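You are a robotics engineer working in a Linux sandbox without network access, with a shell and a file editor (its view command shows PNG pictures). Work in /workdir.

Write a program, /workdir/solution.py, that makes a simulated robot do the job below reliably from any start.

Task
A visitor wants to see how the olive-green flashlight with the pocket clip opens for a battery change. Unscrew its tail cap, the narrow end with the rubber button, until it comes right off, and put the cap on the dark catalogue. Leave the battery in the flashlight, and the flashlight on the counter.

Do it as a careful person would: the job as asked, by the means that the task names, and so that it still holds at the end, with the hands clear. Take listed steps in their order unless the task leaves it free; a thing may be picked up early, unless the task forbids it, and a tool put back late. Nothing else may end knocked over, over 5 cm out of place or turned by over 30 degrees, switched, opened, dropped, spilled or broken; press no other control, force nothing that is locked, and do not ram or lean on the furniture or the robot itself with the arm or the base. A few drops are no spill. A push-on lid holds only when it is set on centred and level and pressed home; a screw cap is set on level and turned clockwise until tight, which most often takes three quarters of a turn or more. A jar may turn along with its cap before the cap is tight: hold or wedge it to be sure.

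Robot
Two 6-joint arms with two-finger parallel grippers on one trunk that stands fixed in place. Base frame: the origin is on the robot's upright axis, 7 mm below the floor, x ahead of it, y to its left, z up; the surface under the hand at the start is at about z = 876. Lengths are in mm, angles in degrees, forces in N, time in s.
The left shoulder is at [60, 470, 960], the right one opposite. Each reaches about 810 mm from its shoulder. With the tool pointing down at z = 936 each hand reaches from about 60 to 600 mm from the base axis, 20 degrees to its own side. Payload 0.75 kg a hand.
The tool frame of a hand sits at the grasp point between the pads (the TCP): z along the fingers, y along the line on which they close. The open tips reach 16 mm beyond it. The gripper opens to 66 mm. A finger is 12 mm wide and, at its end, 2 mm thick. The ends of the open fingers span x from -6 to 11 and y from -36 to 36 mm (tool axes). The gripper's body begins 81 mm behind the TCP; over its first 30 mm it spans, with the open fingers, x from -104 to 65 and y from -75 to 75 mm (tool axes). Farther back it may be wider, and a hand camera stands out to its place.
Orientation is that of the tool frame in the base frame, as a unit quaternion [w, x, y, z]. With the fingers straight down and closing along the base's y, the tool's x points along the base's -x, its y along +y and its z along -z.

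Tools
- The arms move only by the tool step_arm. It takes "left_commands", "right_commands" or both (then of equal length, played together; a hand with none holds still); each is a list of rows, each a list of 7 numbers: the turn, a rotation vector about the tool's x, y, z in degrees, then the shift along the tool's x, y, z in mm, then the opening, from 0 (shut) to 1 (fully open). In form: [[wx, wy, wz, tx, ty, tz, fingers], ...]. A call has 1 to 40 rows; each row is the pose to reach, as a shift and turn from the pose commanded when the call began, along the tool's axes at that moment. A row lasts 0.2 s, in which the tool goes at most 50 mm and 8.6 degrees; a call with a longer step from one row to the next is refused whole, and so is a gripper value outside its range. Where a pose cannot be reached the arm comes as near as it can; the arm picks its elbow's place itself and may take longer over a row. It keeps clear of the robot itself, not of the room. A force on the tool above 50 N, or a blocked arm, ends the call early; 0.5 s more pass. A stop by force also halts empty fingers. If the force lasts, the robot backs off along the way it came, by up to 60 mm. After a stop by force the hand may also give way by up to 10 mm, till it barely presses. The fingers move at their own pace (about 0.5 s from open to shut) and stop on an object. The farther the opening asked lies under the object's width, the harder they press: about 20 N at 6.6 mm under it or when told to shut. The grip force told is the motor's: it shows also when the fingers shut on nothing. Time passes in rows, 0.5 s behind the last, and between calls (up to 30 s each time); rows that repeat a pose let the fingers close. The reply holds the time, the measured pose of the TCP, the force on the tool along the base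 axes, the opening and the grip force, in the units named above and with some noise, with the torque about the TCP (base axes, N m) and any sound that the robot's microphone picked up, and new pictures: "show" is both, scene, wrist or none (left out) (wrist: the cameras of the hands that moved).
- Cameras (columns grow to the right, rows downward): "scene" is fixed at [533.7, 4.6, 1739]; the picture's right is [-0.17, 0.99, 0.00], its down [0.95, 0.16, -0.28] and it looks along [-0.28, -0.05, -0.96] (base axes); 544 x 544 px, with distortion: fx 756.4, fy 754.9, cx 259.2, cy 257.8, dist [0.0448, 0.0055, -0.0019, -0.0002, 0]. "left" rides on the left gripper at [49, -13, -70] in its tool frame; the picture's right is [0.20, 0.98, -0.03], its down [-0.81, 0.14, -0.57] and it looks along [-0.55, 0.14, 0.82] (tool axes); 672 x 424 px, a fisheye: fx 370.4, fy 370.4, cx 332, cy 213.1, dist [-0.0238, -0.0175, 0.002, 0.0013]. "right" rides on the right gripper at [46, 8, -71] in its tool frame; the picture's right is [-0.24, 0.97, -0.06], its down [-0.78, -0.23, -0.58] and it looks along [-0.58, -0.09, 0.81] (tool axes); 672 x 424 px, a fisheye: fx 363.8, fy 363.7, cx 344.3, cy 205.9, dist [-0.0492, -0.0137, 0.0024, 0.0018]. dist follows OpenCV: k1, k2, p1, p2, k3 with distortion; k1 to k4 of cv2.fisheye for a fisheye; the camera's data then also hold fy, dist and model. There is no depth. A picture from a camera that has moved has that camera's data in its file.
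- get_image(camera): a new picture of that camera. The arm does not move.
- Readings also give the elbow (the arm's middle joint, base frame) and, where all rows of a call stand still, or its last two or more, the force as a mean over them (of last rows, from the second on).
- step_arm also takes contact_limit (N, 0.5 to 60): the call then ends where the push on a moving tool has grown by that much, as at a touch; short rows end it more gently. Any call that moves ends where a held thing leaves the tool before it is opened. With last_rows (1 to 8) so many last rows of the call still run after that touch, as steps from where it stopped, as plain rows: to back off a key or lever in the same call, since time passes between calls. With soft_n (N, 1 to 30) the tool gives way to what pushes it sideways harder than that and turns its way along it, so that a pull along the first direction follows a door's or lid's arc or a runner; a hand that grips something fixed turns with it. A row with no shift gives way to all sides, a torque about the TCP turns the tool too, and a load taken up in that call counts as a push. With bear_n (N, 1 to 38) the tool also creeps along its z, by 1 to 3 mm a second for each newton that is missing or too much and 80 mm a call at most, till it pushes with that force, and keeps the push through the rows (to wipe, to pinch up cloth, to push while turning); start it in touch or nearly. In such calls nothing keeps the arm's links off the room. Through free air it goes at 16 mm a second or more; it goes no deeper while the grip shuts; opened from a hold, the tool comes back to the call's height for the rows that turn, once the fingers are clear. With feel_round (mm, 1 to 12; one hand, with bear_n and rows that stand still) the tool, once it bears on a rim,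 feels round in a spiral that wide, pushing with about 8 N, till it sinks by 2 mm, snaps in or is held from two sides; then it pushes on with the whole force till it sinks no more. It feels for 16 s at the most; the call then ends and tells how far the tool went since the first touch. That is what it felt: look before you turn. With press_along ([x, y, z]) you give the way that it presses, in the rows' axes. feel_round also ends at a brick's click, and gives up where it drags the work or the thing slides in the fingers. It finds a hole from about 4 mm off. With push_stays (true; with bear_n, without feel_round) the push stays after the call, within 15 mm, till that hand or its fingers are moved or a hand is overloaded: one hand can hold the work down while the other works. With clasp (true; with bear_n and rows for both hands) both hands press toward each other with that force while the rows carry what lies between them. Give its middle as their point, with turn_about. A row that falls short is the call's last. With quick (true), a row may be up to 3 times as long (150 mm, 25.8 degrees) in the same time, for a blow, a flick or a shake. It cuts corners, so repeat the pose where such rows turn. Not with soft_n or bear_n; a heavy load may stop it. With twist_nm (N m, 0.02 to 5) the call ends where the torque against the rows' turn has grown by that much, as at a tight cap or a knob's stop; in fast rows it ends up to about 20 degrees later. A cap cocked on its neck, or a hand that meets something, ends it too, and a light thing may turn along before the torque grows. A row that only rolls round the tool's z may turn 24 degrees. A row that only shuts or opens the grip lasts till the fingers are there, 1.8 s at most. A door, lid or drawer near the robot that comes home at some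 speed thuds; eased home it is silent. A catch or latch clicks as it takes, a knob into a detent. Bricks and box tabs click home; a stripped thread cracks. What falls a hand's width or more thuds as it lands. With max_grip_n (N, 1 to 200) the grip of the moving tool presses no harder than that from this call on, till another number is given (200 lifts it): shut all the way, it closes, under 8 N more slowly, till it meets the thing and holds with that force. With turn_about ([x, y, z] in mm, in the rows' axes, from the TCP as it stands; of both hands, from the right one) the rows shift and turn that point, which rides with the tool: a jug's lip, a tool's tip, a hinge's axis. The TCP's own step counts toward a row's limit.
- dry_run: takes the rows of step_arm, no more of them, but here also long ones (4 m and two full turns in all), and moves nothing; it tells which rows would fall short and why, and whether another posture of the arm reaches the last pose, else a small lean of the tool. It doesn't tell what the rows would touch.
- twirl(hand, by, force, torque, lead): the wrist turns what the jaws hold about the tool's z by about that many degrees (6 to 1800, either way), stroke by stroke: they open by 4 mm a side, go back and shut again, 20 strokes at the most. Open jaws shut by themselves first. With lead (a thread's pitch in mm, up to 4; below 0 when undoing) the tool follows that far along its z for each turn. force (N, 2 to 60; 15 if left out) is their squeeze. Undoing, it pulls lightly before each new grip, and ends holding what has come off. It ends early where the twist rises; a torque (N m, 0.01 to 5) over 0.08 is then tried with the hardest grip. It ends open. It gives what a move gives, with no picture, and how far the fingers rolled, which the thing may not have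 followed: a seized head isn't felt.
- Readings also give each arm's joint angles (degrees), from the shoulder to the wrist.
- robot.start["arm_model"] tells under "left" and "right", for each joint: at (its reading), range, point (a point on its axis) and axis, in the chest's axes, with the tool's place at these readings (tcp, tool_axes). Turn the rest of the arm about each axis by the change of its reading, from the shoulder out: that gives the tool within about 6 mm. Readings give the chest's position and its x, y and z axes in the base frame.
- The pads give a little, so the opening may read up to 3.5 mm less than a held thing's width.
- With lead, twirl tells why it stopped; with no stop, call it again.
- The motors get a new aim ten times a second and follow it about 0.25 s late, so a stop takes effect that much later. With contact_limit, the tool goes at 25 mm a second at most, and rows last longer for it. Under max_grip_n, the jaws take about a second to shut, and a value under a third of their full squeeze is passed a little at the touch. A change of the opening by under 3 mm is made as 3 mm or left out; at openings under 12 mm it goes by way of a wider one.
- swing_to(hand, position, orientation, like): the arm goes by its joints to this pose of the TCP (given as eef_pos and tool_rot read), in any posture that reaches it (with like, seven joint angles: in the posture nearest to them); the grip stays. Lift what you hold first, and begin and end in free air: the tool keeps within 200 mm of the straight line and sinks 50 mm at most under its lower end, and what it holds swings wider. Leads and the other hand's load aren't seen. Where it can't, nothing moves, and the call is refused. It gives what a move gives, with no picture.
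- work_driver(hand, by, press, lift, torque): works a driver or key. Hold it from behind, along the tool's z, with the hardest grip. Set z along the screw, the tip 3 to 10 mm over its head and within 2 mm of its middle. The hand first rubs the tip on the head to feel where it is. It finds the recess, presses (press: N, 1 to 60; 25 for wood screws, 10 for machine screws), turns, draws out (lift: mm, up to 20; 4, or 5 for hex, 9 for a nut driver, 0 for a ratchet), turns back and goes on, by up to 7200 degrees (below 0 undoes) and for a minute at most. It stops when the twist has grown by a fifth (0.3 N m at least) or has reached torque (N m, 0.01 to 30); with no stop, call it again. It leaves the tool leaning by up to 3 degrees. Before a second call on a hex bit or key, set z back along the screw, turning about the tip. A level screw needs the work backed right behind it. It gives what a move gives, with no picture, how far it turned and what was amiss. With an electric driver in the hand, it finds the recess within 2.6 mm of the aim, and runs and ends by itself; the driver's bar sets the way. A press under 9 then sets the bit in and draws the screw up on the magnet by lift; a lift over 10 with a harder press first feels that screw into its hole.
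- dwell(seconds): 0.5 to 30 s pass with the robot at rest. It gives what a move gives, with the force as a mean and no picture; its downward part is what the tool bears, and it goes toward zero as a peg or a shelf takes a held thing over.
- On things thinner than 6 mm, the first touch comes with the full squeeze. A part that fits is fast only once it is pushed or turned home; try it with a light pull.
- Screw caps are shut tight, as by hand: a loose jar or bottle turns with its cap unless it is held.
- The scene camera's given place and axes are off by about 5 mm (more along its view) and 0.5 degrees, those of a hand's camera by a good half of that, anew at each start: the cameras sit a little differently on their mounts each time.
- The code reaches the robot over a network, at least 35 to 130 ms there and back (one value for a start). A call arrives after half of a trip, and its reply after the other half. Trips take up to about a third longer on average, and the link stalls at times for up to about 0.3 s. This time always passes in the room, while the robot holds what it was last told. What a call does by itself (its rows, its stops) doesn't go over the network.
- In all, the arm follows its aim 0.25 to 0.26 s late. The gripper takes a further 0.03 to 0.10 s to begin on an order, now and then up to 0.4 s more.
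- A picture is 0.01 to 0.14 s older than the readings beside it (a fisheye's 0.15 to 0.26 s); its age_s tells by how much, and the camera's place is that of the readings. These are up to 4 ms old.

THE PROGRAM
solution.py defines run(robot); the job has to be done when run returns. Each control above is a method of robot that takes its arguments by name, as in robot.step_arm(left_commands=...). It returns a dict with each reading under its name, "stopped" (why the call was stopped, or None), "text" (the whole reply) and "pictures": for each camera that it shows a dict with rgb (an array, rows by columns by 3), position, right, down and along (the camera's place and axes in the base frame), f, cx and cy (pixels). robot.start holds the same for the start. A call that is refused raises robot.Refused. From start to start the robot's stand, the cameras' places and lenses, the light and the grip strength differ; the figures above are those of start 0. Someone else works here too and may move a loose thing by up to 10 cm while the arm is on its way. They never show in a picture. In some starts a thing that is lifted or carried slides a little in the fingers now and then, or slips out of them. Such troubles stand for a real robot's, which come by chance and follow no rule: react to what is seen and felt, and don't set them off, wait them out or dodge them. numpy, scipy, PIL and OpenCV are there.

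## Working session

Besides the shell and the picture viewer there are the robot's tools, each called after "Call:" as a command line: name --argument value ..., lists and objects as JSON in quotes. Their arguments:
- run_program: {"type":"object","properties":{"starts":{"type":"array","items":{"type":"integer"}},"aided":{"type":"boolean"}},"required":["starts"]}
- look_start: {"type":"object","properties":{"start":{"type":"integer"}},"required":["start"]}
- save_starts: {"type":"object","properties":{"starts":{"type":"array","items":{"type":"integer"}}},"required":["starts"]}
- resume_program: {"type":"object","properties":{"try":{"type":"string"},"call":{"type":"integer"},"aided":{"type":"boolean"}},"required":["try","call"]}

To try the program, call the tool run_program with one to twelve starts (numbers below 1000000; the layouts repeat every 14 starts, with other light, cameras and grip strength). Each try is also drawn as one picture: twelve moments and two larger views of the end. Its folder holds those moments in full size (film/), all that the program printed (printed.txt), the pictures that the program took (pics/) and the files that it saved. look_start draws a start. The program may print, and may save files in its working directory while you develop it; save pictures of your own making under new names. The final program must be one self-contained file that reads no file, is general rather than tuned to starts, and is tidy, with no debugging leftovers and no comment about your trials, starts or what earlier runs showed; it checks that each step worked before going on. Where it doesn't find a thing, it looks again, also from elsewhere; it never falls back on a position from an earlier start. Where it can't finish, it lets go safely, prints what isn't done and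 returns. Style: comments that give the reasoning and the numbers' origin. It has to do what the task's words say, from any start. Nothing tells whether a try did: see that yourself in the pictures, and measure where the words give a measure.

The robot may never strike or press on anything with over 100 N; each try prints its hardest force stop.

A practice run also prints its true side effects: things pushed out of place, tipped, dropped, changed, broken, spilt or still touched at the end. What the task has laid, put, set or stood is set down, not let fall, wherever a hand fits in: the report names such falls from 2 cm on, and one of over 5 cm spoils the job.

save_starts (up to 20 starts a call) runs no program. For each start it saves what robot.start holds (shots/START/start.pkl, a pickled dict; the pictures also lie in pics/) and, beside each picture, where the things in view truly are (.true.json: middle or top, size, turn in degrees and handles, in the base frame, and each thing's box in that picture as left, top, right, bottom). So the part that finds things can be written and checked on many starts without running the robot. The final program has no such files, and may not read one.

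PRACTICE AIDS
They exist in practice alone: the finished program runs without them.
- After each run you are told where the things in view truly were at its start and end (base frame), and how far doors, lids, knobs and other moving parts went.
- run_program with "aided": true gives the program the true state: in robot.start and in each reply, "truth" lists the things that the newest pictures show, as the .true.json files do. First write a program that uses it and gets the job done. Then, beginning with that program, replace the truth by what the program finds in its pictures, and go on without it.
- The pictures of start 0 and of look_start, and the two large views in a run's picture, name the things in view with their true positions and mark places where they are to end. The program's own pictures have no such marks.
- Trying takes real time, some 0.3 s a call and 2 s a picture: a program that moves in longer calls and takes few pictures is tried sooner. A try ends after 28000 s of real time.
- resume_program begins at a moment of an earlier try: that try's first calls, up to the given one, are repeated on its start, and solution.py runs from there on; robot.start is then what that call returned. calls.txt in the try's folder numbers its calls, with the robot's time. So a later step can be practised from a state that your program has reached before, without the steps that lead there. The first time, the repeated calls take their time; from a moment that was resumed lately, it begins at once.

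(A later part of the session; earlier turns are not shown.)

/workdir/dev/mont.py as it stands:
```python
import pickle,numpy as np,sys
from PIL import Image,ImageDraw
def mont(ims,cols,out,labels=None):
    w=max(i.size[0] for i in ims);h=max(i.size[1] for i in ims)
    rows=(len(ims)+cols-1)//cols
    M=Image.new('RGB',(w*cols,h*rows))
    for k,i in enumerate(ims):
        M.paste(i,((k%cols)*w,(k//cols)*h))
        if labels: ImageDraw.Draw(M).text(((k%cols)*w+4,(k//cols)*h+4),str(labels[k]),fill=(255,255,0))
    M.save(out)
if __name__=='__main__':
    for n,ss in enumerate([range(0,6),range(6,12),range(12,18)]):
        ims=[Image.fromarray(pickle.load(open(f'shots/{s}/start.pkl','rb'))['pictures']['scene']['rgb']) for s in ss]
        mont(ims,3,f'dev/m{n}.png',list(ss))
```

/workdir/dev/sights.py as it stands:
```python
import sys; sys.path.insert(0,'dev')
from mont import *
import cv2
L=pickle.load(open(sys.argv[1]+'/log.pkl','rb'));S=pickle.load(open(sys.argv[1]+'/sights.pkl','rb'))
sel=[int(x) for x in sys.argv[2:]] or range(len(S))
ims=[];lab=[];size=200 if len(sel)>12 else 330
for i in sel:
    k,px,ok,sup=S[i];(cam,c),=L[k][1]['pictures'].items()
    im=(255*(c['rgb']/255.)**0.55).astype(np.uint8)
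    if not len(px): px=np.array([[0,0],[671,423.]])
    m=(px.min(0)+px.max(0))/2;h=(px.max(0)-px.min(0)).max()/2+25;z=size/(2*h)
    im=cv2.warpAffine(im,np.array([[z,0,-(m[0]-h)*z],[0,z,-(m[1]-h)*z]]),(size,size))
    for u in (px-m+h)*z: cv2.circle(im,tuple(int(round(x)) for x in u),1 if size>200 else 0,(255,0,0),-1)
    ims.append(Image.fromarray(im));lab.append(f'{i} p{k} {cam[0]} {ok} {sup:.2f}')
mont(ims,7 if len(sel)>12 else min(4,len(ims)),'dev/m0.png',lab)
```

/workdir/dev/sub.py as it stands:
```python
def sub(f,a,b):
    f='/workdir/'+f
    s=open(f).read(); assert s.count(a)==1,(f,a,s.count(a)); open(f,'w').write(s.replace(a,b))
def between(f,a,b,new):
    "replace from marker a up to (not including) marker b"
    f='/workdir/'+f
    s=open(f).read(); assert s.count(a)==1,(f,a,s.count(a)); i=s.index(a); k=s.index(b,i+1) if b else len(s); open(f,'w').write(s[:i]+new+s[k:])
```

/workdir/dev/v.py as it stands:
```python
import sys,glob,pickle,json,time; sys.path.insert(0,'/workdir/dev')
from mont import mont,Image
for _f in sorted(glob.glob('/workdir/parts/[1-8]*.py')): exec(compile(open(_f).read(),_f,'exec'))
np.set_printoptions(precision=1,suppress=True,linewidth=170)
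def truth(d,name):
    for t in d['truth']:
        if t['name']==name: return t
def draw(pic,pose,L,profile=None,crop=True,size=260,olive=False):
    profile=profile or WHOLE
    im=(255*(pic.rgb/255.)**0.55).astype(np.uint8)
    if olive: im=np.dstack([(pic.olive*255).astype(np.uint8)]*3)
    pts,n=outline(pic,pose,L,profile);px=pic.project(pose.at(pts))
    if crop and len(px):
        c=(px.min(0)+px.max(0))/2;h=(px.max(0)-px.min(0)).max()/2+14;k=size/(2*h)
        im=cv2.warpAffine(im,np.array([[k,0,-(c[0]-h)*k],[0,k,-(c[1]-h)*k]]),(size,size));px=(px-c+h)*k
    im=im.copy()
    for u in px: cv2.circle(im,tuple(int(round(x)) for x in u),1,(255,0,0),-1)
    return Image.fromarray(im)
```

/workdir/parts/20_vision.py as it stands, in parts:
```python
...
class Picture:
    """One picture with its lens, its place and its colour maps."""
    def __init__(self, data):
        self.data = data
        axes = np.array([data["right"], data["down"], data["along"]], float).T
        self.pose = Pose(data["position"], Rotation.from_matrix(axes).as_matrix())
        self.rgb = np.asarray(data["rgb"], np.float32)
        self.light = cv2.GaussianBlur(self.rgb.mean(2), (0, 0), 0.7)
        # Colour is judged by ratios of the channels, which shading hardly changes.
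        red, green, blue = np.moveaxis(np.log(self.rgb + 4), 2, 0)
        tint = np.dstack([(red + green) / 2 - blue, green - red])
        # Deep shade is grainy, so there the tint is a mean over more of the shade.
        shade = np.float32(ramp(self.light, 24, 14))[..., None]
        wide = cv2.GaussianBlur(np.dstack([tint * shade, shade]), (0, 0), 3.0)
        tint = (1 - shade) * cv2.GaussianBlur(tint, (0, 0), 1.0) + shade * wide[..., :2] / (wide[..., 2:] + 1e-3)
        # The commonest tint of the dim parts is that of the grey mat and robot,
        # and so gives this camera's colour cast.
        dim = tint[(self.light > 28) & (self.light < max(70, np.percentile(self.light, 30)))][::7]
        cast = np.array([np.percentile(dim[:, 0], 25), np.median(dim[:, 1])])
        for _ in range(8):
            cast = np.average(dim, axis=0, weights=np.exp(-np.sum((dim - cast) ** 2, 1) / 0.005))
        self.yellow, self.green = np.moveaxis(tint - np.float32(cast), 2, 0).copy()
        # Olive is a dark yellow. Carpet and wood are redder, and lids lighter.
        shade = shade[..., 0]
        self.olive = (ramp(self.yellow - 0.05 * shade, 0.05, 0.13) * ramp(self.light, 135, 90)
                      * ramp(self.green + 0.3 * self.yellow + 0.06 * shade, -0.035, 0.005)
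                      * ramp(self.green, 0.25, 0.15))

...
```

Call:
run_program --starts '[0,2,3,9]' --aided true

```text
start 0: the program ran to its end; ended at 277 s after 151 calls; force stops 0; side effects: none; picture: runs/022_start0/film.png
truly, at the start (base frame, mm): slim clip flashlight middle [490.0, -44.0, 929.0], turned -14.0 degrees; finch flashlight tail switch middle [490.0, -44.0, 1008.0], slid to -0.0 (shut 0.0, open 2.0); tail cap middle [490.0, -44.0, 995.0], turned -14.0 degrees; bound catalogue middle [437.0, -221.0, 880.0], turned -93.0 degrees; lid middle [502.0, -461.0, 1071.0], turned -103.0 degrees; water bottle middle [502.0, -461.0, 975.0], turned -103.0 degrees; lid middle [638.0, -369.0, 1071.0], turned -58.0 degrees; water bottle middle [638.0, -369.0, 975.0], turned -58.0 degrees
truly, at the end (base frame, mm): slim clip flashlight middle [485.0, -44.0, 929.0], turned -14.0 degrees; lid middle [502.0, -461.0, 1071.0], turned -103.0 degrees; lid middle [638.0, -369.0, 1071.0], turned -58.0 degrees
truly, parts that move: finch flashlight tail switch slides from 0 (shut) to 2 (open) mm: -0 at the start, -0 to -0 on the way, -0 at the end; flashlights drawer slides from 0 (shut) to 353 (open) mm: 43.9 at the start, 43.9 to 43.9 on the way, 43.9 at the end; finch flashlight pocket clip turns from 0 (shut) to 6 (open) degrees: -0 at the start, -0 to -0 on the way, -0 at the end; wren flashlight tail switch slides from 0 (shut) to 2 (open) mm: -0 at the start, -0 to -0 on the way, -0 at the end; vole flashlight tail switch slides from 0 (shut) to 2 (open) mm: -0 at the start, -0 to -0 on the way, -0 at the end; tester contact arm turns from 0 (shut) to 100 (open) degrees: -0 at the start, -0 to -0 on the way, -0 at the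 end

start 2: the program ran to its end; ended at 252 s after 126 calls; force stops 0; side effects: finch was pushed out of place; finch is still touched; picture: runs/022_start2/film.png
truly, at the start (base frame, mm): slim clip flashlight middle [118.0, 836.0, 1024.0], turned 82.0 degrees; lid middle [-37.0, 815.0, 1182.0], turned 130.0 degrees; finch flashlight tail switch middle [118.0, 836.0, 1112.0], slid to -0.0 (shut 0.0, open 3.0); tail cap middle [118.0, 836.0, 1097.0], turned 82.0 degrees; water bottle middle [-37.0, 815.0, 1075.0], turned 130.0 degrees; finch flashlight pocket clip middle [132.0, 834.0, 1054.0], turned to -0.0 degrees (shut 0.0, open 6.0); bound catalogue middle [286.0, 776.0, 969.0], turned -6.0 degrees; spec card middle [140.0, 1088.0, 1002.0], turned -4.0 degrees; spec card middle [-40.0, 1107.0, 1002.0], turned -5.0 degrees; slim fluted flashlight middle [139.0, 1156.0, 1063.0], turned -4.0 degrees
truly, at the end (base frame, mm): slim clip flashlight middle [250.0, 149.0, 1132.0], turned -21.0 degrees; battery middle [240.0, 165.0, 1167.0], turned -7.0 degrees; finch flashlight pocket clip middle [236.0, 148.0, 1162.0], turned to -0.0 degrees (shut 0.0, open 6.0)
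truly, parts that move: finch flashlight tail switch slides from 0 (shut) to 3 (open) mm: -0 at the start, -0 to -0 on the way, -0 at the end; finch flashlight pocket clip turns from 0 (shut) to 6 (open) degrees: -0 at the start, -0 to -0 on the way, -0 at the end; stoat flashlight tail switch slides from 0 (shut) to 3 (open) mm: -0 at the start, -0 to -0 on the way, -0 at the end; wren flashlight tail switch slides from 0 (shut) to 3 (open) mm: -0 at the start, -0 to -0 on the way, -0 at the end
EXC 2, in shut_on
    raise Trouble(f"the {arm.side} hand shut to {arm.width:.0f} mm, which doesn't fit the {thing.name}")
<run_path>.Trouble: the left hand shut to 0 mm, which doesn't fit the flashlight

start 3: the program ran to its end; ended at 69 s after 41 calls; force stops 0; side effects: finch was pushed out of place; finch/cap is still touched; picture: runs/022_start3/film.png
truly, at the start (base frame, mm): slim clip flashlight middle [598.0, 116.0, 1050.0], turned -8.0 degrees; lid middle [620.0, 293.0, 1212.0], turned 159.0 degrees; water bottle middle [620.0, 293.0, 1102.0], turned 159.0 degrees; battery tester middle [663.0, -611.0, 1038.0], turned -50.0 degrees; tester contact arm middle [704.0, -577.0, 1131.0], turned to -0.0 degrees (shut 0.0, open 100.0)
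truly, at the end (base frame, mm): slim clip flashlight middle [274.0, 63.0, 1144.0], turned -102.0 degrees; tail cap middle [256.0, 98.0, 1208.0], turned -102.0 degrees; finch flashlight tail switch middle [252.0, 105.0, 1221.0], slid to -0.0 (shut 0.0, open 3.0); finch flashlight pocket clip middle [253.0, 78.0, 1166.0], turned to -0.0 degrees (shut 0.0, open 6.0); bound catalogue middle [530.0, -80.0, 993.0], turned -97.0 degrees; lid middle [620.0, 293.0, 1212.0], turned 159.0 degrees; water bottle middle [620.0, 293.0, 1102.0], turned 159.0 degrees
truly, parts that move: tester contact arm turns from 0 (shut) to 100 (open) degrees: -0 at the start, -0 to -0 on the way, -0 at the end; finch flashlight tail switch slides from 0 (shut) to 3 (open) mm: -0 at the start, -0 to -0 on the way, -0 at the end; finch flashlight pocket clip turns from 0 (shut) to 6 (open) degrees: -0 at the start, -0 to -0 on the way, -0 at the end; wren flashlight tail switch slides from 0 (shut) to 3 (open) mm: -0 at the start, -0 to -0 on the way, -0 at the end
EXC ok(worker, body)
    ~~~~~~~~~^^^^^^^^^^^^^^
  File "solution.py", line 1089, in look
    raise Trouble(f"the {thing.name} is not where it was")
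<run_path>.Trouble: the flashlight is not where it was

start 9: the program ran to its end; ended at 196 s after 91 calls; force stops 0; side effects: finch was pushed out of place; finch is still touched; finch/cap is still touched; picture: runs/022_start9/film.png
truly, at the start (base frame, mm): slim clip flashlight middle [542.0, -502.0, 1056.0], turned -11.0 degrees; finch flashlight tail switch middle [542.0, -502.0, 1145.0], slid to -0.0 (shut 0.0, open 3.0); tail cap middle [542.0, -502.0, 1130.0], turned -11.0 degrees; tumbler middle [621.0, -396.0, 1043.0], turned -133.0 degrees
truly, at the end (base frame, mm): slim clip flashlight middle [352.0, -169.0, 1173.0], turned 97.0 degrees; tail cap middle [317.0, -214.0, 1266.0], turned -119.0 degrees; finch flashlight tail switch middle [312.0, -221.0, 1279.0], slid to -0.0 (shut 0.0, open 3.0); finch flashlight pocket clip middle [356.0, -182.0, 1203.0], turned to -0.0 degrees (shut 0.0, open 6.0); battery middle [338.0, -186.0, 1207.0], turned 103.0 degrees; tumbler middle [621.0, -396.0, 1043.0], turned -133.0 degrees
truly, parts that move: finch flashlight tail switch slides from 0 (shut) to 3 (open) mm: -0 at the start, -0 to -0 on the way, -0 at the end; finch flashlight pocket clip turns from 0 (shut) to 6 (open) degrees: -0 at the start, -0 to -0 on the way, -0 at the end; wren flashlight tail switch slides from 0 (shut) to 3 (open) mm: -0 at the start, -0 to -0 on the way, -0 at the end
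EXC   ~~~~~~~~~~~~^^^^^^^^^^^^^^^^^^^^^^^^
  File "solution.py", line 618, in slide
    raise Trouble(f"the {self.side} hand can't reach that far")
<run_path>.Trouble: the right hand can't reach that far
```

```bash
cd /workdir && sed -n '/LAY_CAP/,$p' runs/022_start0/dbg.txt | cut -c1-150; echo ======; cut -c1-150 runs/022_start2/dbg.txt | grep -v '^ \|settle\|Traceback'
```

```text
[102 206s] LAY_CAP
[103 210s]  go r [ 450. -282. 1045.] q [  18.   10.   82.   16.   83. -129.]
[104 210s]   see#19 r cap ok 0.88/0.71 inn [ 0.2 -0.1 -0.4  0.1  0.2] L 129.7 tilt 17 err [-0.6  0.2  5.6] 17
[104 210s]  landing r [ 487. -211.  908.] cost 1.5 lean 1
[105 214s]  go r [ 488. -210.  945.] q [ 31.  31.  67.  -0.  82. -50.]
[106 214s]   see#20 r cap ok 0.75/0.78 inn [ 0.4  0.1 -0.2  0.1  0.2] L 129.7 tilt 0 err [ 0.1 -0.1  5.9] 1
[106 214s] SET_DOWN
[107 215s]   settle r [-1.6  0.8 -0.8] q [ 31.  31.  69.  -0.  80. -50.]
[109 218s]   creep [ 486.9 -211.   918. ] [3.9 2.2 6.7] 22.0
[110 219s]   creep [ 486.8 -210.2  914.7] [3.8 2.7 6.1] 22.0
[111 220s]   creep [ 486.5 -210.1  911.6] [-5.9 -4.8  2.5] 22.0
[112 221s]   creep [ 486.9 -209.8  910.1] [-1.4 -1.3  4.9] 22.0
[113 222s]   creep [ 488.  -209.2  908.9] [4.4 1.9 7.2] 22.0
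[114 223s]   creep [ 488.4 -208.9  908.6] [11.7  7.2 13.7] 22.0
[115 224s]   creep [ 489.1 -208.4  908.6] [11.6  8.1 19.1] 22.0
[117 226s]   fingers r 66 -> 66.0 F [-2.8 -2.3 -0.7]
[119 229s]   see#21 r cap ok 0.95/0.89 inn [-0.6 -0.4  0.8  0.9 -0.8] L 129.8 tilt 1 err [-0.1 -0.3  5.2] 0
[119 229s] TAKE_BACK
[119 229s]  grip r cost 0.1 lean 20 az 128
[120 232s]  go r [ 317. -144. 1165.] q [ 44. -12.  93.  19.  61. -46.]
[122 233s]   see#22 r fla ok 0.53/0.59 inn [-0.1 -1.  -1.   0.3 -0.2] L 129.8 tilt 23 err [-1.3 -1.   4.9] 23
[124 237s]   settle r [-0.5 -0.2 -0.6] q [ 46.  -7.  95.  18.  56. -46.]
[125 237s]   see#23 r fla ok 0.50/0.59 inn [-0.2 -0.9 -1.6  0.6 -0.2] L 129.9 tilt 23 err [-1.5 -1.4  4.8] 23
[126 239s]   settle r [ 0.5 -0.8  0.7] q [ 47.  -5.  95.  18.  51. -46.]
[127 240s]   fingers r 0 -> 20.0 F [2.3 1.3 7.6]
[129 243s]   fingers l 66 -> 66.0 F [-4.1  5.4 -3.8]
[131 245s]   see#24 l fla ok 0.74/0.79 inn [-2.3 -1.6  0.9  0.2 -1.1] L 129.8 tilt 23 err [-2.2 -1.9  5.2] 23
[132 245s]   see#25 r fla ok 0.59/0.69 inn [ 0.9  0.1  1.7 -0.5 -0.2] L 129.7 tilt 23 err [-1.6 -1.5  5.8] 23
[133 250s]  go l [ 345.  365. 1406.] q [ 20. -16.  50.   1.  90.  -0.]
[133 250s] STAND
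[133 250s]  landing r [486. -42. 978.] cost 0.3 lean 19
[134 254s]  go r [ 486.  -42. 1012.] q [46. 42. 37. -2. 82.  8.]
[135 254s]   see#26 r fla ok 0.63/0.76 inn [ 1.2  0.5 -0.2  0.  -0.3] L 129.7 tilt 0 err [-1.8 -0.5  7.7] 1
[135 254s] SET_DOWN
[139 260s]   settle r [0.4 0.6 0.7] q [46. 41. 41. -2. 79.  8.]
[141 262s]   creep [486.3 -44.2 986.3] [25.5 26.9  6. ] 20.0
[142 263s]   creep [485.5 -44.4 984. ] [26.8 26.5  5.9] 20.0
[143 264s]   creep [485.3 -44.3 981.3] [25.3 26.   4.7] 20.0
[144 265s]   creep [484.8 -43.3 980.4] [22.8 22.8  3.8] 20.0
[145 266s]   creep [484.5 -43.6 980.3] [23.4 25.6  6.5] 20.0
[146 267s]   creep [484.3 -43.8 980.3] [16.5 17.8  3.8] 20.0
[148 270s]   fingers r 66 -> 66.0 F [-13.8 -14.8  -7.7]
[150 272s]   see#27 r fla ok 0.63/0.74 inn [-0.1  0.4  0.1  0.3 -0.5] L 129.7 tilt 1 err [-0.1  0.7  8.2] 0
[151 276s]  go r [ 341. -367. 1409.] q [ 21. -17.  50.  -1.  90.   0.]
[151 276s] real 412 cpu 17
======
[2 2s] SURVEY
[25 37s] CONFIRM
[25 37s]  landing l [290. 771. 999.] cost 1.5 lean 0
[25 37s]  grip l cost 0.1 lean 5 az 158
[25 37s]  landing r [260. 705. 996.] cost 2486.3 lean 30
[25 37s]  grip r cost 3951.7 lean 70 az 180
[26 44s]  go l [ 185.  717. 1258.] q [-52. -19.  74. -17. 103. 107.]
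[27 44s]   see#0 l fla ok 0.73/0.86 inn [-3.3 -1.1 -0.7 -0.8 -0.6] L 142.4 tilt 0 err [ 4.  -2.6  8.2] 0
[28 47s]  go l [ 181.  801. 1178.] q [-60.  -2.  72. -18. 104. 105.]
[29 47s]   see#1 l fla ok 0.81/0.87 inn [5.7 2.1 3.  0.1 0.2] L 145.9 tilt 0 err [ 8.6  3.8 -2.1] 0
[29 47s] FETCH
[29 47s]  grip l cost 0.1 lean 0 az 158
[30 52s]  go l [ 127.  842. 1158.] q [-80.   8.  61.  -0. 111. -12.]
[32 55s]   see#2 l fla ok 0.91/0.94 inn [ 1.9 -1.2  3.7 -0.2 -1.4] L 146.2 tilt 0 err [ 7.7  3.8 -1.3] 0
[34 59s]   see#3 l fla ok 0.93/1.01 inn [-1.1  1.1  1.  -0.2 -0.7] L 146.5 tilt 0 err [ 7.6  4.4 -1.7] 0
[36 62s]   see#4 l fla ok 0.89/0.90 inn [-0.1  0.1  0.7 -0.  -0.5] L 146.5 tilt 0 err [ 7.2  4.5 -1.6] 0
[41 68s]   see#5 l fla ok 0.91/0.82 inn [ 0.   0.   1.3  0.1 -0.4] L 146.4 tilt 0 err [ 7.2  4.3 -1.6] 0
[46 75s]  grip l cost 0.1 lean 0 az 150
[47 77s]   fingers l 0 -> 24.6 F [ -1.1 -12.3  -3.7]
[49 79s]   see#6 l fla ok 0.81/0.81 inn [-0.2 -0.9  1.3  0.  -0.1] L 146.3 tilt 0 err [ 7.1  3.8 -0.7] 0
[49 79s] PASS_ON
[49 79s]  landing l [292. 776. 991.] cost 1.1 lean 0
[49 79s]  meeting [ 273.  123. 1078.] tilt 32 lean 84
[50 88s]  go l [ 237.  188. 1193.] q [ 57. -21.  91.   2.  79.  20.]
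[51 88s]   see#7 l fla ok 0.67/0.49 inn [-0.4  0.1 -0.2 -0.1 -0.1] L 146.3 tilt 31 err [7.  3.3 0.2] 31
[52 96s]  go r [ 290.   90. 1126.] q [ 56.  31.  47.  43.  71. -62.]
[54 97s]   see#8 r fla ok 0.41/0.59 inn [ 1.8 -2.8 20.7 -0.2  0.2] L 145.7 tilt 32 err [6.  4.1 4. ] 31
[57 100s]   see#9 r fla ok 0.50/0.72 inn [ 0.  -1.7 -0.2 -0.3  0.9] L 145.9 tilt 32 err [5.6 3.3 3.2] 31
[63 110s]   fingers r 0 -> 27.0 F [10.9 17.3  5. ]
[65 112s]   fingers l 66 -> 65.6 F [ 2.6 -5.3  3.9]
[67 114s]   see#10 l fla ok 0.89/0.64 inn [0.4 0.4 0.7 0.2 0.5] L 145.9 tilt 32 err [4.4 2.9 3.4] 31
[67 114s] UNSCREW
[68 120s]  go l [ 216.  220. 1256.] q [  58.  -22.   79.    1.   92. -145.]
[70 127s]   see#11 l fla ok 0.85/0.72 inn [-0.3 -0.2  0.3 -0.   0. ] L 145.9 tilt 32 err [4.4 2.9 3.4] 31
[72 131s]   see#12 l fla ok 0.85/0.63 inn [ 0.5  0.5 -0.4  0.   0.1] L 145.9 tilt 32 err [4.6 2.6 3.2] 31
[74 136s]   see#13 l fla ok 0.72/0.74 inn [-0.2 -0.   0.6 -0.2 -0.4] L 145.9 tilt 32 err [4.6 2.7 3.3] 31
[76 138s]   see#14 l fla ok 0.68/0.68 inn [-0.1  0.1  0.1 -0.2 -0.2] L 145.8 tilt 32 err [4.5 2.8 3.3] 31
[78 141s]   fingers l 0 -> 24.3 F [-3.2  4.1  1.1]
[83 156s]   fingers l 44 -> 44.3 F [-4.   5.2 -9.6]
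[85 165s]   see#15 l fla ok 0.70/0.63 inn [-0.2  1.1  1.7  0.1 -0.5] L 145.7 tilt 32 err [4.1 2.2 3.3] 32
[87 168s]   fingers l 0 -> 24.6 F [-4.   8.8 -6.8]
[92 184s]   fingers l 44 -> 43.7 F [-0.1  1.3 -3.3]
[94 193s]   see#16 l fla ok 0.67/0.67 inn [-0.3  0.8  1.1 -0.3 -0.2] L 145.6 tilt 31 err [4.  3.6 3.5] 31
[96 196s]   fingers l 0 -> 24.0 F [-5.3  8.  -8.1]
[101 211s]   see#17 l fla NO 0.65/0.34 inn [-0.1  0.3  0.9 -0.5  0.9] L 145.6 tilt 31 err [3.5 3.4 3.4] 31
[101 211s]   see#18 l fla NO 0.39/0.58 inn [ 2.  -4.   2.  -6.8  8.7] L 145.6 tilt 31 err [3.5 3.4 3.4] 31
[101 211s]   see#19 l fla NO 0.17/0.56 inn [ -8.2  36.7  10.   -5.  -11. ] L 145.6 tilt 31 err [3.5 3.4 3.4] 31
[101 211s]   see#20 l cap ok 0.89/0.81 inn [-0.2  0.4  0.5 -0.6 -0.9] L 145.7 tilt 30 err [4.5 3.1 2.4] 30
[101 211s] LAY_CAP
[102 217s]  go l [ 348.  694. 1125.] q [-28.  -6.  87. -19.  89. 117.]
[103 217s]   see#21 l cap ok 0.74/0.67 inn [-0.1  0.1 -0.  -0.3  0.1] L 145.7 tilt 21 err [7.9 1.3 3.4] 21
[103 217s]  landing l [306. 761. 990.] cost 1.4 lean 1
[104 221s]  go l [ 307.  762. 1031.] q [-50.   4.  90.   0.  85.  52.]
[105 221s]   see#22 l cap ok 0.88/0.74 inn [ 0.1 -0.2  0.1 -0.3  0.2] L 145.8 tilt 0 err [9.1 2.3 2.7] 0
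[105 221s] SET_DOWN
[108 225s]   creep [306.9 760.3 998.4] [1.8 2.1 6.3] 24.0
[109 226s]   creep [307.8 759.6 996.3] [1.3 4.  7.5] 24.0
[110 227s]   creep [308.1 759.8 994.7] [1.  2.6 9.4] 24.0
[111 228s]   creep [308.2 760.1 994.2] [ 3.7  4.7 14.9] 24.0
[112 229s]   creep [308.3 760.3 993.9] [ 4.4  5.2 20.5] 24.3
[114 232s]   fingers l 66 -> 65.6 F [-4.2 -5.1 -3.4]
[116 234s]   see#23 l cap ok 0.92/0.89 inn [ 0.1 -0.9  1.2  0.5  0.2] L 145.8 tilt 1 err [9.2 2.4 2.5] 0
[116 234s] TAKE_BACK
[116 234s]  grip l cost 0.1 lean 0 az 142
[117 240s]  go l [ 223.  209. 1231.] q [ 57. -22.  84.   1.  88.   5.]
[119 242s]   see#24 l fla NO 0.62/0.34 inn [ 0.4 -0.2 -0.   1.   0.1] L 145.8 tilt 31 err [3.8 3.3 3.4] 31
[119 242s]   see#25 l fla ok 0.59/0.46 inn [-1.4 -0.4 -6.7 11.4 -5. ] L 145.9 tilt 43 err [2.5 3.6 0.1] 31
[122 246s]   see#26 l fla ok 0.48/0.71 inn [ 1.1  0.2 -2.2 -1.   0.7] L 145.9 tilt 43 err [3.7 3.4 0.1] 31
[126 252s]   fingers l 0 -> 0.0 F [0.6 1.8 3.9]
<run_path>.Trouble: the left hand shut to 0 mm, which doesn't fit the flashlight

[126 252s] real 375 cpu 15
```

```bash
cd /workdir && cut -c1-150 runs/022_start3/dbg.txt | grep -v '^ \|settle\|Traceback'; echo ======; cut -c1-150 runs/022_start9/dbg.txt | grep -v '^ \|Traceback' | sed -n '/PASS_ON/,$p'; python3 dev/sights.py runs/022_start2
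```

```text
[2 2s] SURVEY
[21 30s] CONFIRM
[21 30s]  landing l [ 456.  -25. 1021.] cost 58.1 lean 30
[21 30s]  grip l cost 1.7 lean 45 az 60
[21 30s]  landing r [ 526.  -80. 1022.] cost 12.3 lean 24
[21 30s]  grip r cost 148.2 lean 70 az 142
[22 37s]  go l [ 441.  183. 1261.] q [ 37.  -1.  65.   1.  66. 151.]
[23 37s]   see#0 l fla ok 0.85/0.77 inn [15.5  9.6 -0.  -0.3 -0.4] L 146.1 tilt 0 err [-9.   8.6 -2.9] 0
[24 39s]  go l [ 500.  154. 1176.] q [ 37.   9.  69.  -5.  56. 145.]
[25 39s]   see#1 l fla ok 0.89/0.77 inn [ 2.2 -3.1 -2.9  0.4 -0.1] L 146.9 tilt 0 err [-4.8  5.9 -7.2] 0
[25 39s] FETCH
[25 39s]  grip l cost 1.8 lean 50 az 68
[26 44s]  go l [ 548.  140. 1159.] q [ 38.  17.  61. -15.  53.  19.]
[28 47s]   see#2 l fla ok 0.77/0.78 inn [ 1.5 -0.8  3.7 -0.6  0.5] L 146.9 tilt 0 err [-5.6  4.8 -5. ] 0
[30 51s]   see#3 l fla ok 0.87/0.74 inn [0.5 0.2 1.3 0.6 0.1] L 147.0 tilt 0 err [-5.1  4.1 -5.1] 0
[32 54s]   see#4 l fla ok 0.67/0.51 inn [ 1.5 -1.1 -0.7 -0.2  0.3] L 147.1 tilt 0 err [-4.7  4.  -5.3] 0
[34 56s]   see#5 l fla ok 0.65/0.45 inn [ 2.1 -0.4 -1.6  1.   1. ] L 147.4 tilt 0 err [-3.6  3.7 -5.4] 0
[36 59s]  grip l cost 2.2 lean 45 az 68
[37 61s]   fingers l 0 -> 24.8 F [-15.8  11.8  -3.4]
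[39 63s]   see#6 l fla ok 0.61/0.54 inn [0.8 0.2 1.6 1.1 0.5] L 147.4 tilt 1 err [-3.   3.5 -3.6] 1
[39 63s] PASS_ON
[39 63s]  landing l [ 476.  -15. 1010.] cost 32.6 lean 30
[39 63s]  meeting [ 283.   35. 1101.] tilt 33 lean 84
[40 69s]  go l [ 252.  100. 1208.] q [  38.  -13.  104.   73.   63. -106.]
[41 69s]   see#7 l fla NO 0.31/0.42 inn [ 0.2 -2.4 -2.1 -0.2 -0.5] L 147.4 tilt 32 err [-3.4  2.3 -0.2] 31
[41 69s]   see#8 l fla NO 0.36/0.43 inn [-0.1 -3.  -1.6 -0.8 -2.1] L 147.4 tilt 32 err [-3.4  2.3 -0.2] 31
[41 69s]   see#9 l fla NO 0.07/0.50 inn [ 12.3  10.3 -12.3  -8.4 -32.1] L 147.4 tilt 32 err [-3.4  2.3 -0.2] 31
<run_path>.Trouble: the flashlight is not where it was

[41 69s] real 78 cpu 9
======
[40 71s] PASS_ON
[40 71s]  landing r [ 454. -647. 1022.] cost 1.2 lean 0
[40 71s]  meeting [ 371. -130. 1116.] tilt 34 lean 84
[41 78s]  go r [ 316. -190. 1236.] q [ 35. -19.  90.  26.  66. -71.]
[42 78s]   see#7 r fla ok 0.74/0.73 inn [-0.8 -0.9 -0.3  1.1  0.5] L 147.2 tilt 34 err [-15.8   9.6  -1.4] 33
[43 85s]  go l [ 342.  -88. 1165.] q [ 58.  22.  59.  26.  45. -57.]
[45 86s]   see#8 l fla ok 0.53/0.68 inn [14.6 -6.   4.8  1.5  1.3] L 146.7 tilt 34 err [-12.2   4.9  -1.5] 33
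[49 92s]   settle l [ 0.8  0.3 -0.7] q [ 58.  31.  47.  26.  47. -56.]
[50 92s]   see#9 l fla ok 0.44/0.47 inn [ 1.6 -1.9 -0.2  0.2 -0.1] L 146.7 tilt 34 err [-11.2   3.7  -1.3] 33
[52 96s]   settle l [-1.1  0.5 -2.1] q [ 59.  38.  37.  24.  48. -53.]
[53 97s]   fingers l 0 -> 29.6 F [-4.9 10.3 -1.8]
[55 99s]   fingers r 66 -> 65.6 F [ 0.6 -1.6 -5.3]
[57 101s]   see#10 r fla ok 0.65/0.71 inn [-3.2 -1.4  1.9  2.4  0.2] L 147.1 tilt 33 err [-7.8  3.7 -1.1] 31
[57 101s] UNSCREW
[58 108s]  go r [ 292. -225. 1298.] q [ 45. -10.  59.   3.  99. 145.]
[60 114s]   see#11 r fla ok 0.88/0.82 inn [-0.8 -1.7 -1.2  1.   0.4] L 147.0 tilt 32 err [-8.   2.2 -0.7] 31
[62 119s]   see#12 r fla ok 0.89/0.90 inn [-1.5 -1.2  0.8  0.5  0.7] L 147.1 tilt 32 err [-7.6  1.9 -0.8] 31
[64 123s]   see#13 r fla ok 0.93/1.02 inn [-2.  -0.   1.6  0.8 -0.2] L 147.2 tilt 32 err [-7.5  1.5 -1.1] 31
[65 126s]   settle r [-0.7 -1.  -0.5] q [ 45. -10.  66.   3.  92. 145.]
[66 126s]   see#14 r fla ok 0.92/0.98 inn [ 0.2  0.4 -1.4  0.8  0.1] L 147.3 tilt 31 err [-7.3  1.4 -1.4] 31
[69 130s]   settle r [ 0.8  0.3 -1.2] q [ 45. -10.  72.   3.  87. 145.]
[70 132s]   fingers r 0 -> 24.8 F [6.5 6.6 7.2]
[75 146s]   fingers r 44 -> 44.0 F [3.1 2.7 3.3]
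[77 154s]   see#15 r fla ok 0.85/0.96 inn [-0.8 -1.2  1.   0.1 -0.8] L 147.0 tilt 31 err [-7.5  0.8 -1.4] 32
[78 156s]   settle r [0.9 0.1 0.2] q [ 45. -10.  71.   3.  88. 144.]
[79 157s]   fingers r 0 -> 25.2 F [-7.3 -4.2 -7.9]
[84 172s]   fingers r 44 -> 44.0 F [3.3 1.  2.1]
[86 181s]   see#16 r fla ok 0.88/0.98 inn [ 0.   0.   1.8 -0.1 -0.8] L 147.0 tilt 32 err [-7.6  1.1 -0.4] 32
[87 182s]   settle r [-0.9 -0.1  0.5] q [ 44. -10.  71.   4.  87. 144.]
[88 184s]   fingers r 0 -> 24.8 F [10.3  9.7 15. ]
<run_path>.Trouble: the right hand can't reach that far

[91 196s] real 275 cpu 17
```

View /workdir/dev/m0.png

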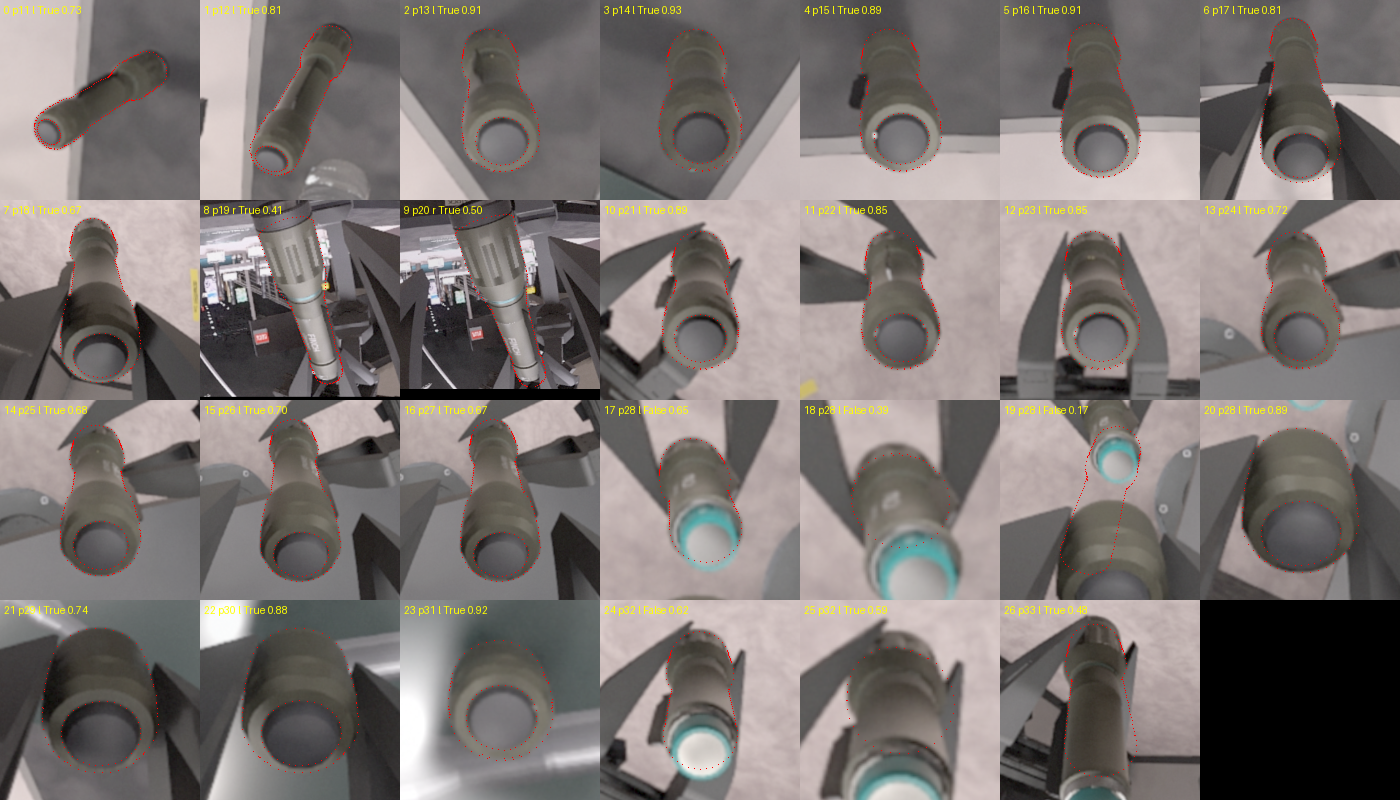

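```bash
cd /workdir && python3 - <<'E'
exec(open('/workdir/dev/v.py').read())
L=pickle.load(open('runs/022_start3/log.pkl','rb'));S=pickle.load(open('runs/022_start3/sights.pkl','rb'))
ims=[];lab=[]
for i in (4,5,7):
    k,px,ok,sup=S[i];(cam,c),=L[k][1]['pictures'].items();p=Picture(c)
    a=(255*(c['rgb']/255.)**0.55).astype(np.uint8)
    for u in px: cv2.circle(a,tuple(int(round(x)) for x in u),1,(255,0,0),-1)
    for im in (a,np.dstack([np.clip(p.yellow*500+64,0,255),p.olive*255,np.clip(p.green*500+128,0,255)]).astype(np.uint8)):
        im=Image.fromarray(im[:330,130:540]);ims.append(im);lab.append(f'{i} {cam}')
mont(ims[::2]+ims[1::2],3,'dev/m0.png',lab[::2]+lab[1::2])
E
```

```text
(no output)
```

View /workdir/dev/m0.png

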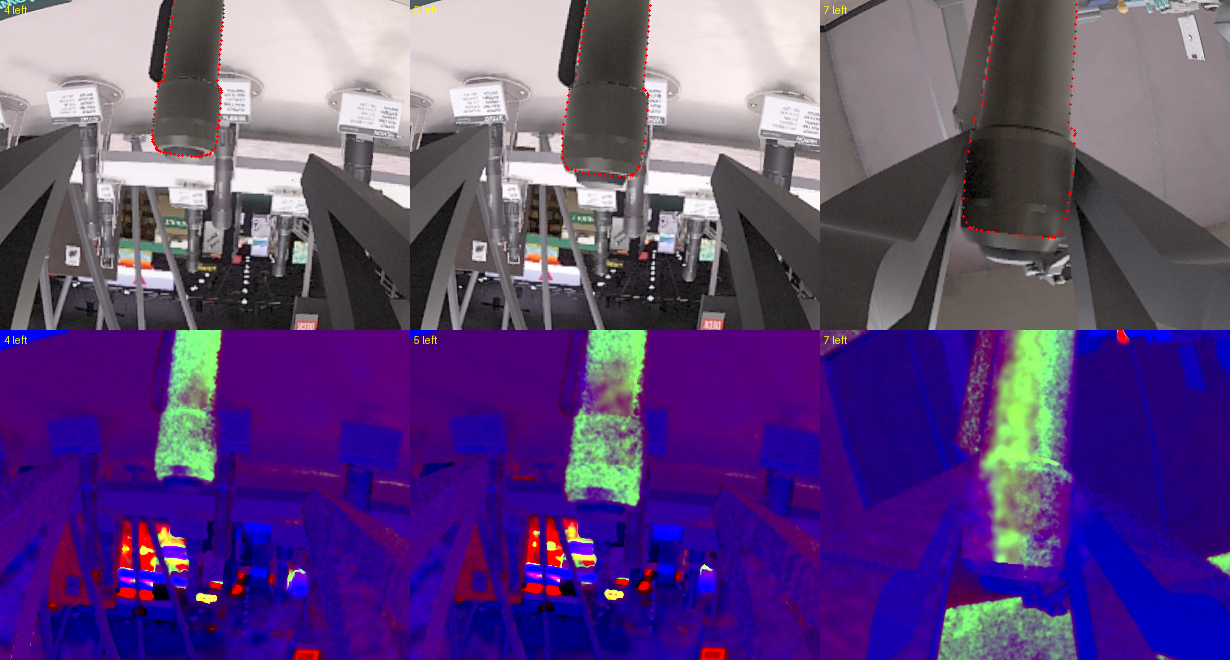

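```bash
cd /workdir && python3 - <<'E'
exec(open('/workdir/dev/sub.py').read())
sub('parts/20_vision.py','        self.yellow, self.green = np','        self.cast = cast\n        self.yellow, self.green = np')
exec(open('/workdir/dev/v.py').read())
for run in (0,2,3,9):
    L=pickle.load(open(f'runs/022_start{run}/log.pkl','rb'))
    out={}
    for tag,d,_ in L:
        (cam,c),=d['pictures'].items();p=Picture(c)
        r=np.log(p.rgb+4)
        if cam!='scene':
            m=np.zeros(p.light.shape,bool);m[370:420,120:200]=1;m[370:420,480:540]=1;m&=(p.light>25)
            v=np.median(r[m],0);f=((v[0]+v[1])/2-v[2],v[1]-v[0])
        else: f=(0,0)
        out.setdefault(cam,[]).append((*p.cast,*f,p.light.mean()/100))
    for cam,v in out.items():
        v=(np.array(v)*100).round().astype(int)
        if cam!='scene':
            print(run,cam)
            for row in v.T[[0,1,4]]: print('   ',*row)
E
```

```text
0 left
    1 0 -1 -1 1 0 1
    -4 -3 -2 -2 -4 -3 -4
    95 87 84 77 56 58 55
0 right
    5 4 5 4 4 4 6 6 7 7 6 5 9 4 5 3 3 3 5 4 5 4 5 7 7 5 6 6
    -8 -8 -8 -7 -8 -8 -9 -9 -9 -9 -8 -8 -10 -7 -8 -7 -7 -7 -8 -7 -8 -7 -8 -8 -8 -8 -8 -9
    82 85 80 65 71 71 65 79 74 82 64 53 53 47 71 55 51 45 57 37 51 65 75 56 52 52 58 82
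2 left
    2 2 1 1 3 2 2 2 2 1 2 2 2 8 8 2 7 1 1 2 2 1 1 1 1 7 9
    -6 -5 -5 -5 -4 -4 -6 -6 -6 -6 -6 -6 -5 -10 -10 -4 -9 -3 -3 -3 -3 -3 -5 -5 -6 -9 -11
    94 89 85 81 74 77 68 68 87 82 80 82 67 68 64 59 59 58 58 57 56 70 69 62 87 69 59
2 right
    -4 -4 -4 -4 -4 -4
    -8 -8 -7 -7 -9 -8
    88 81 68 70 52 48
3 left
    -1 -1 -2 -3 -2 -1 -1 -1 2 2 3 7
    -6 -6 -6 -5 -6 -6 -8 -8 -9 -9 -12 -14
    87 69 66 62 62 63 84 70 80 82 70 51
3 right
    6 7 7 6
    -1 -1 -1 -1
    89 83 78 80
9 left
    8 5 4 4 5 6
    -11 -10 -10 -10 -12 -12
    97 85 83 73 58 61
9 right
    0 0 0 0 0 0 2 0 2 2 0 3 1 2 2 0 0 0 0
    0 0 1 1 0 0 -1 0 -2 -2 1 -3 1 -2 -1 1 1 1 1
    86 87 70 65 61 67 92 81 99 99 85 60 66 50 79 60 58 60 56
```

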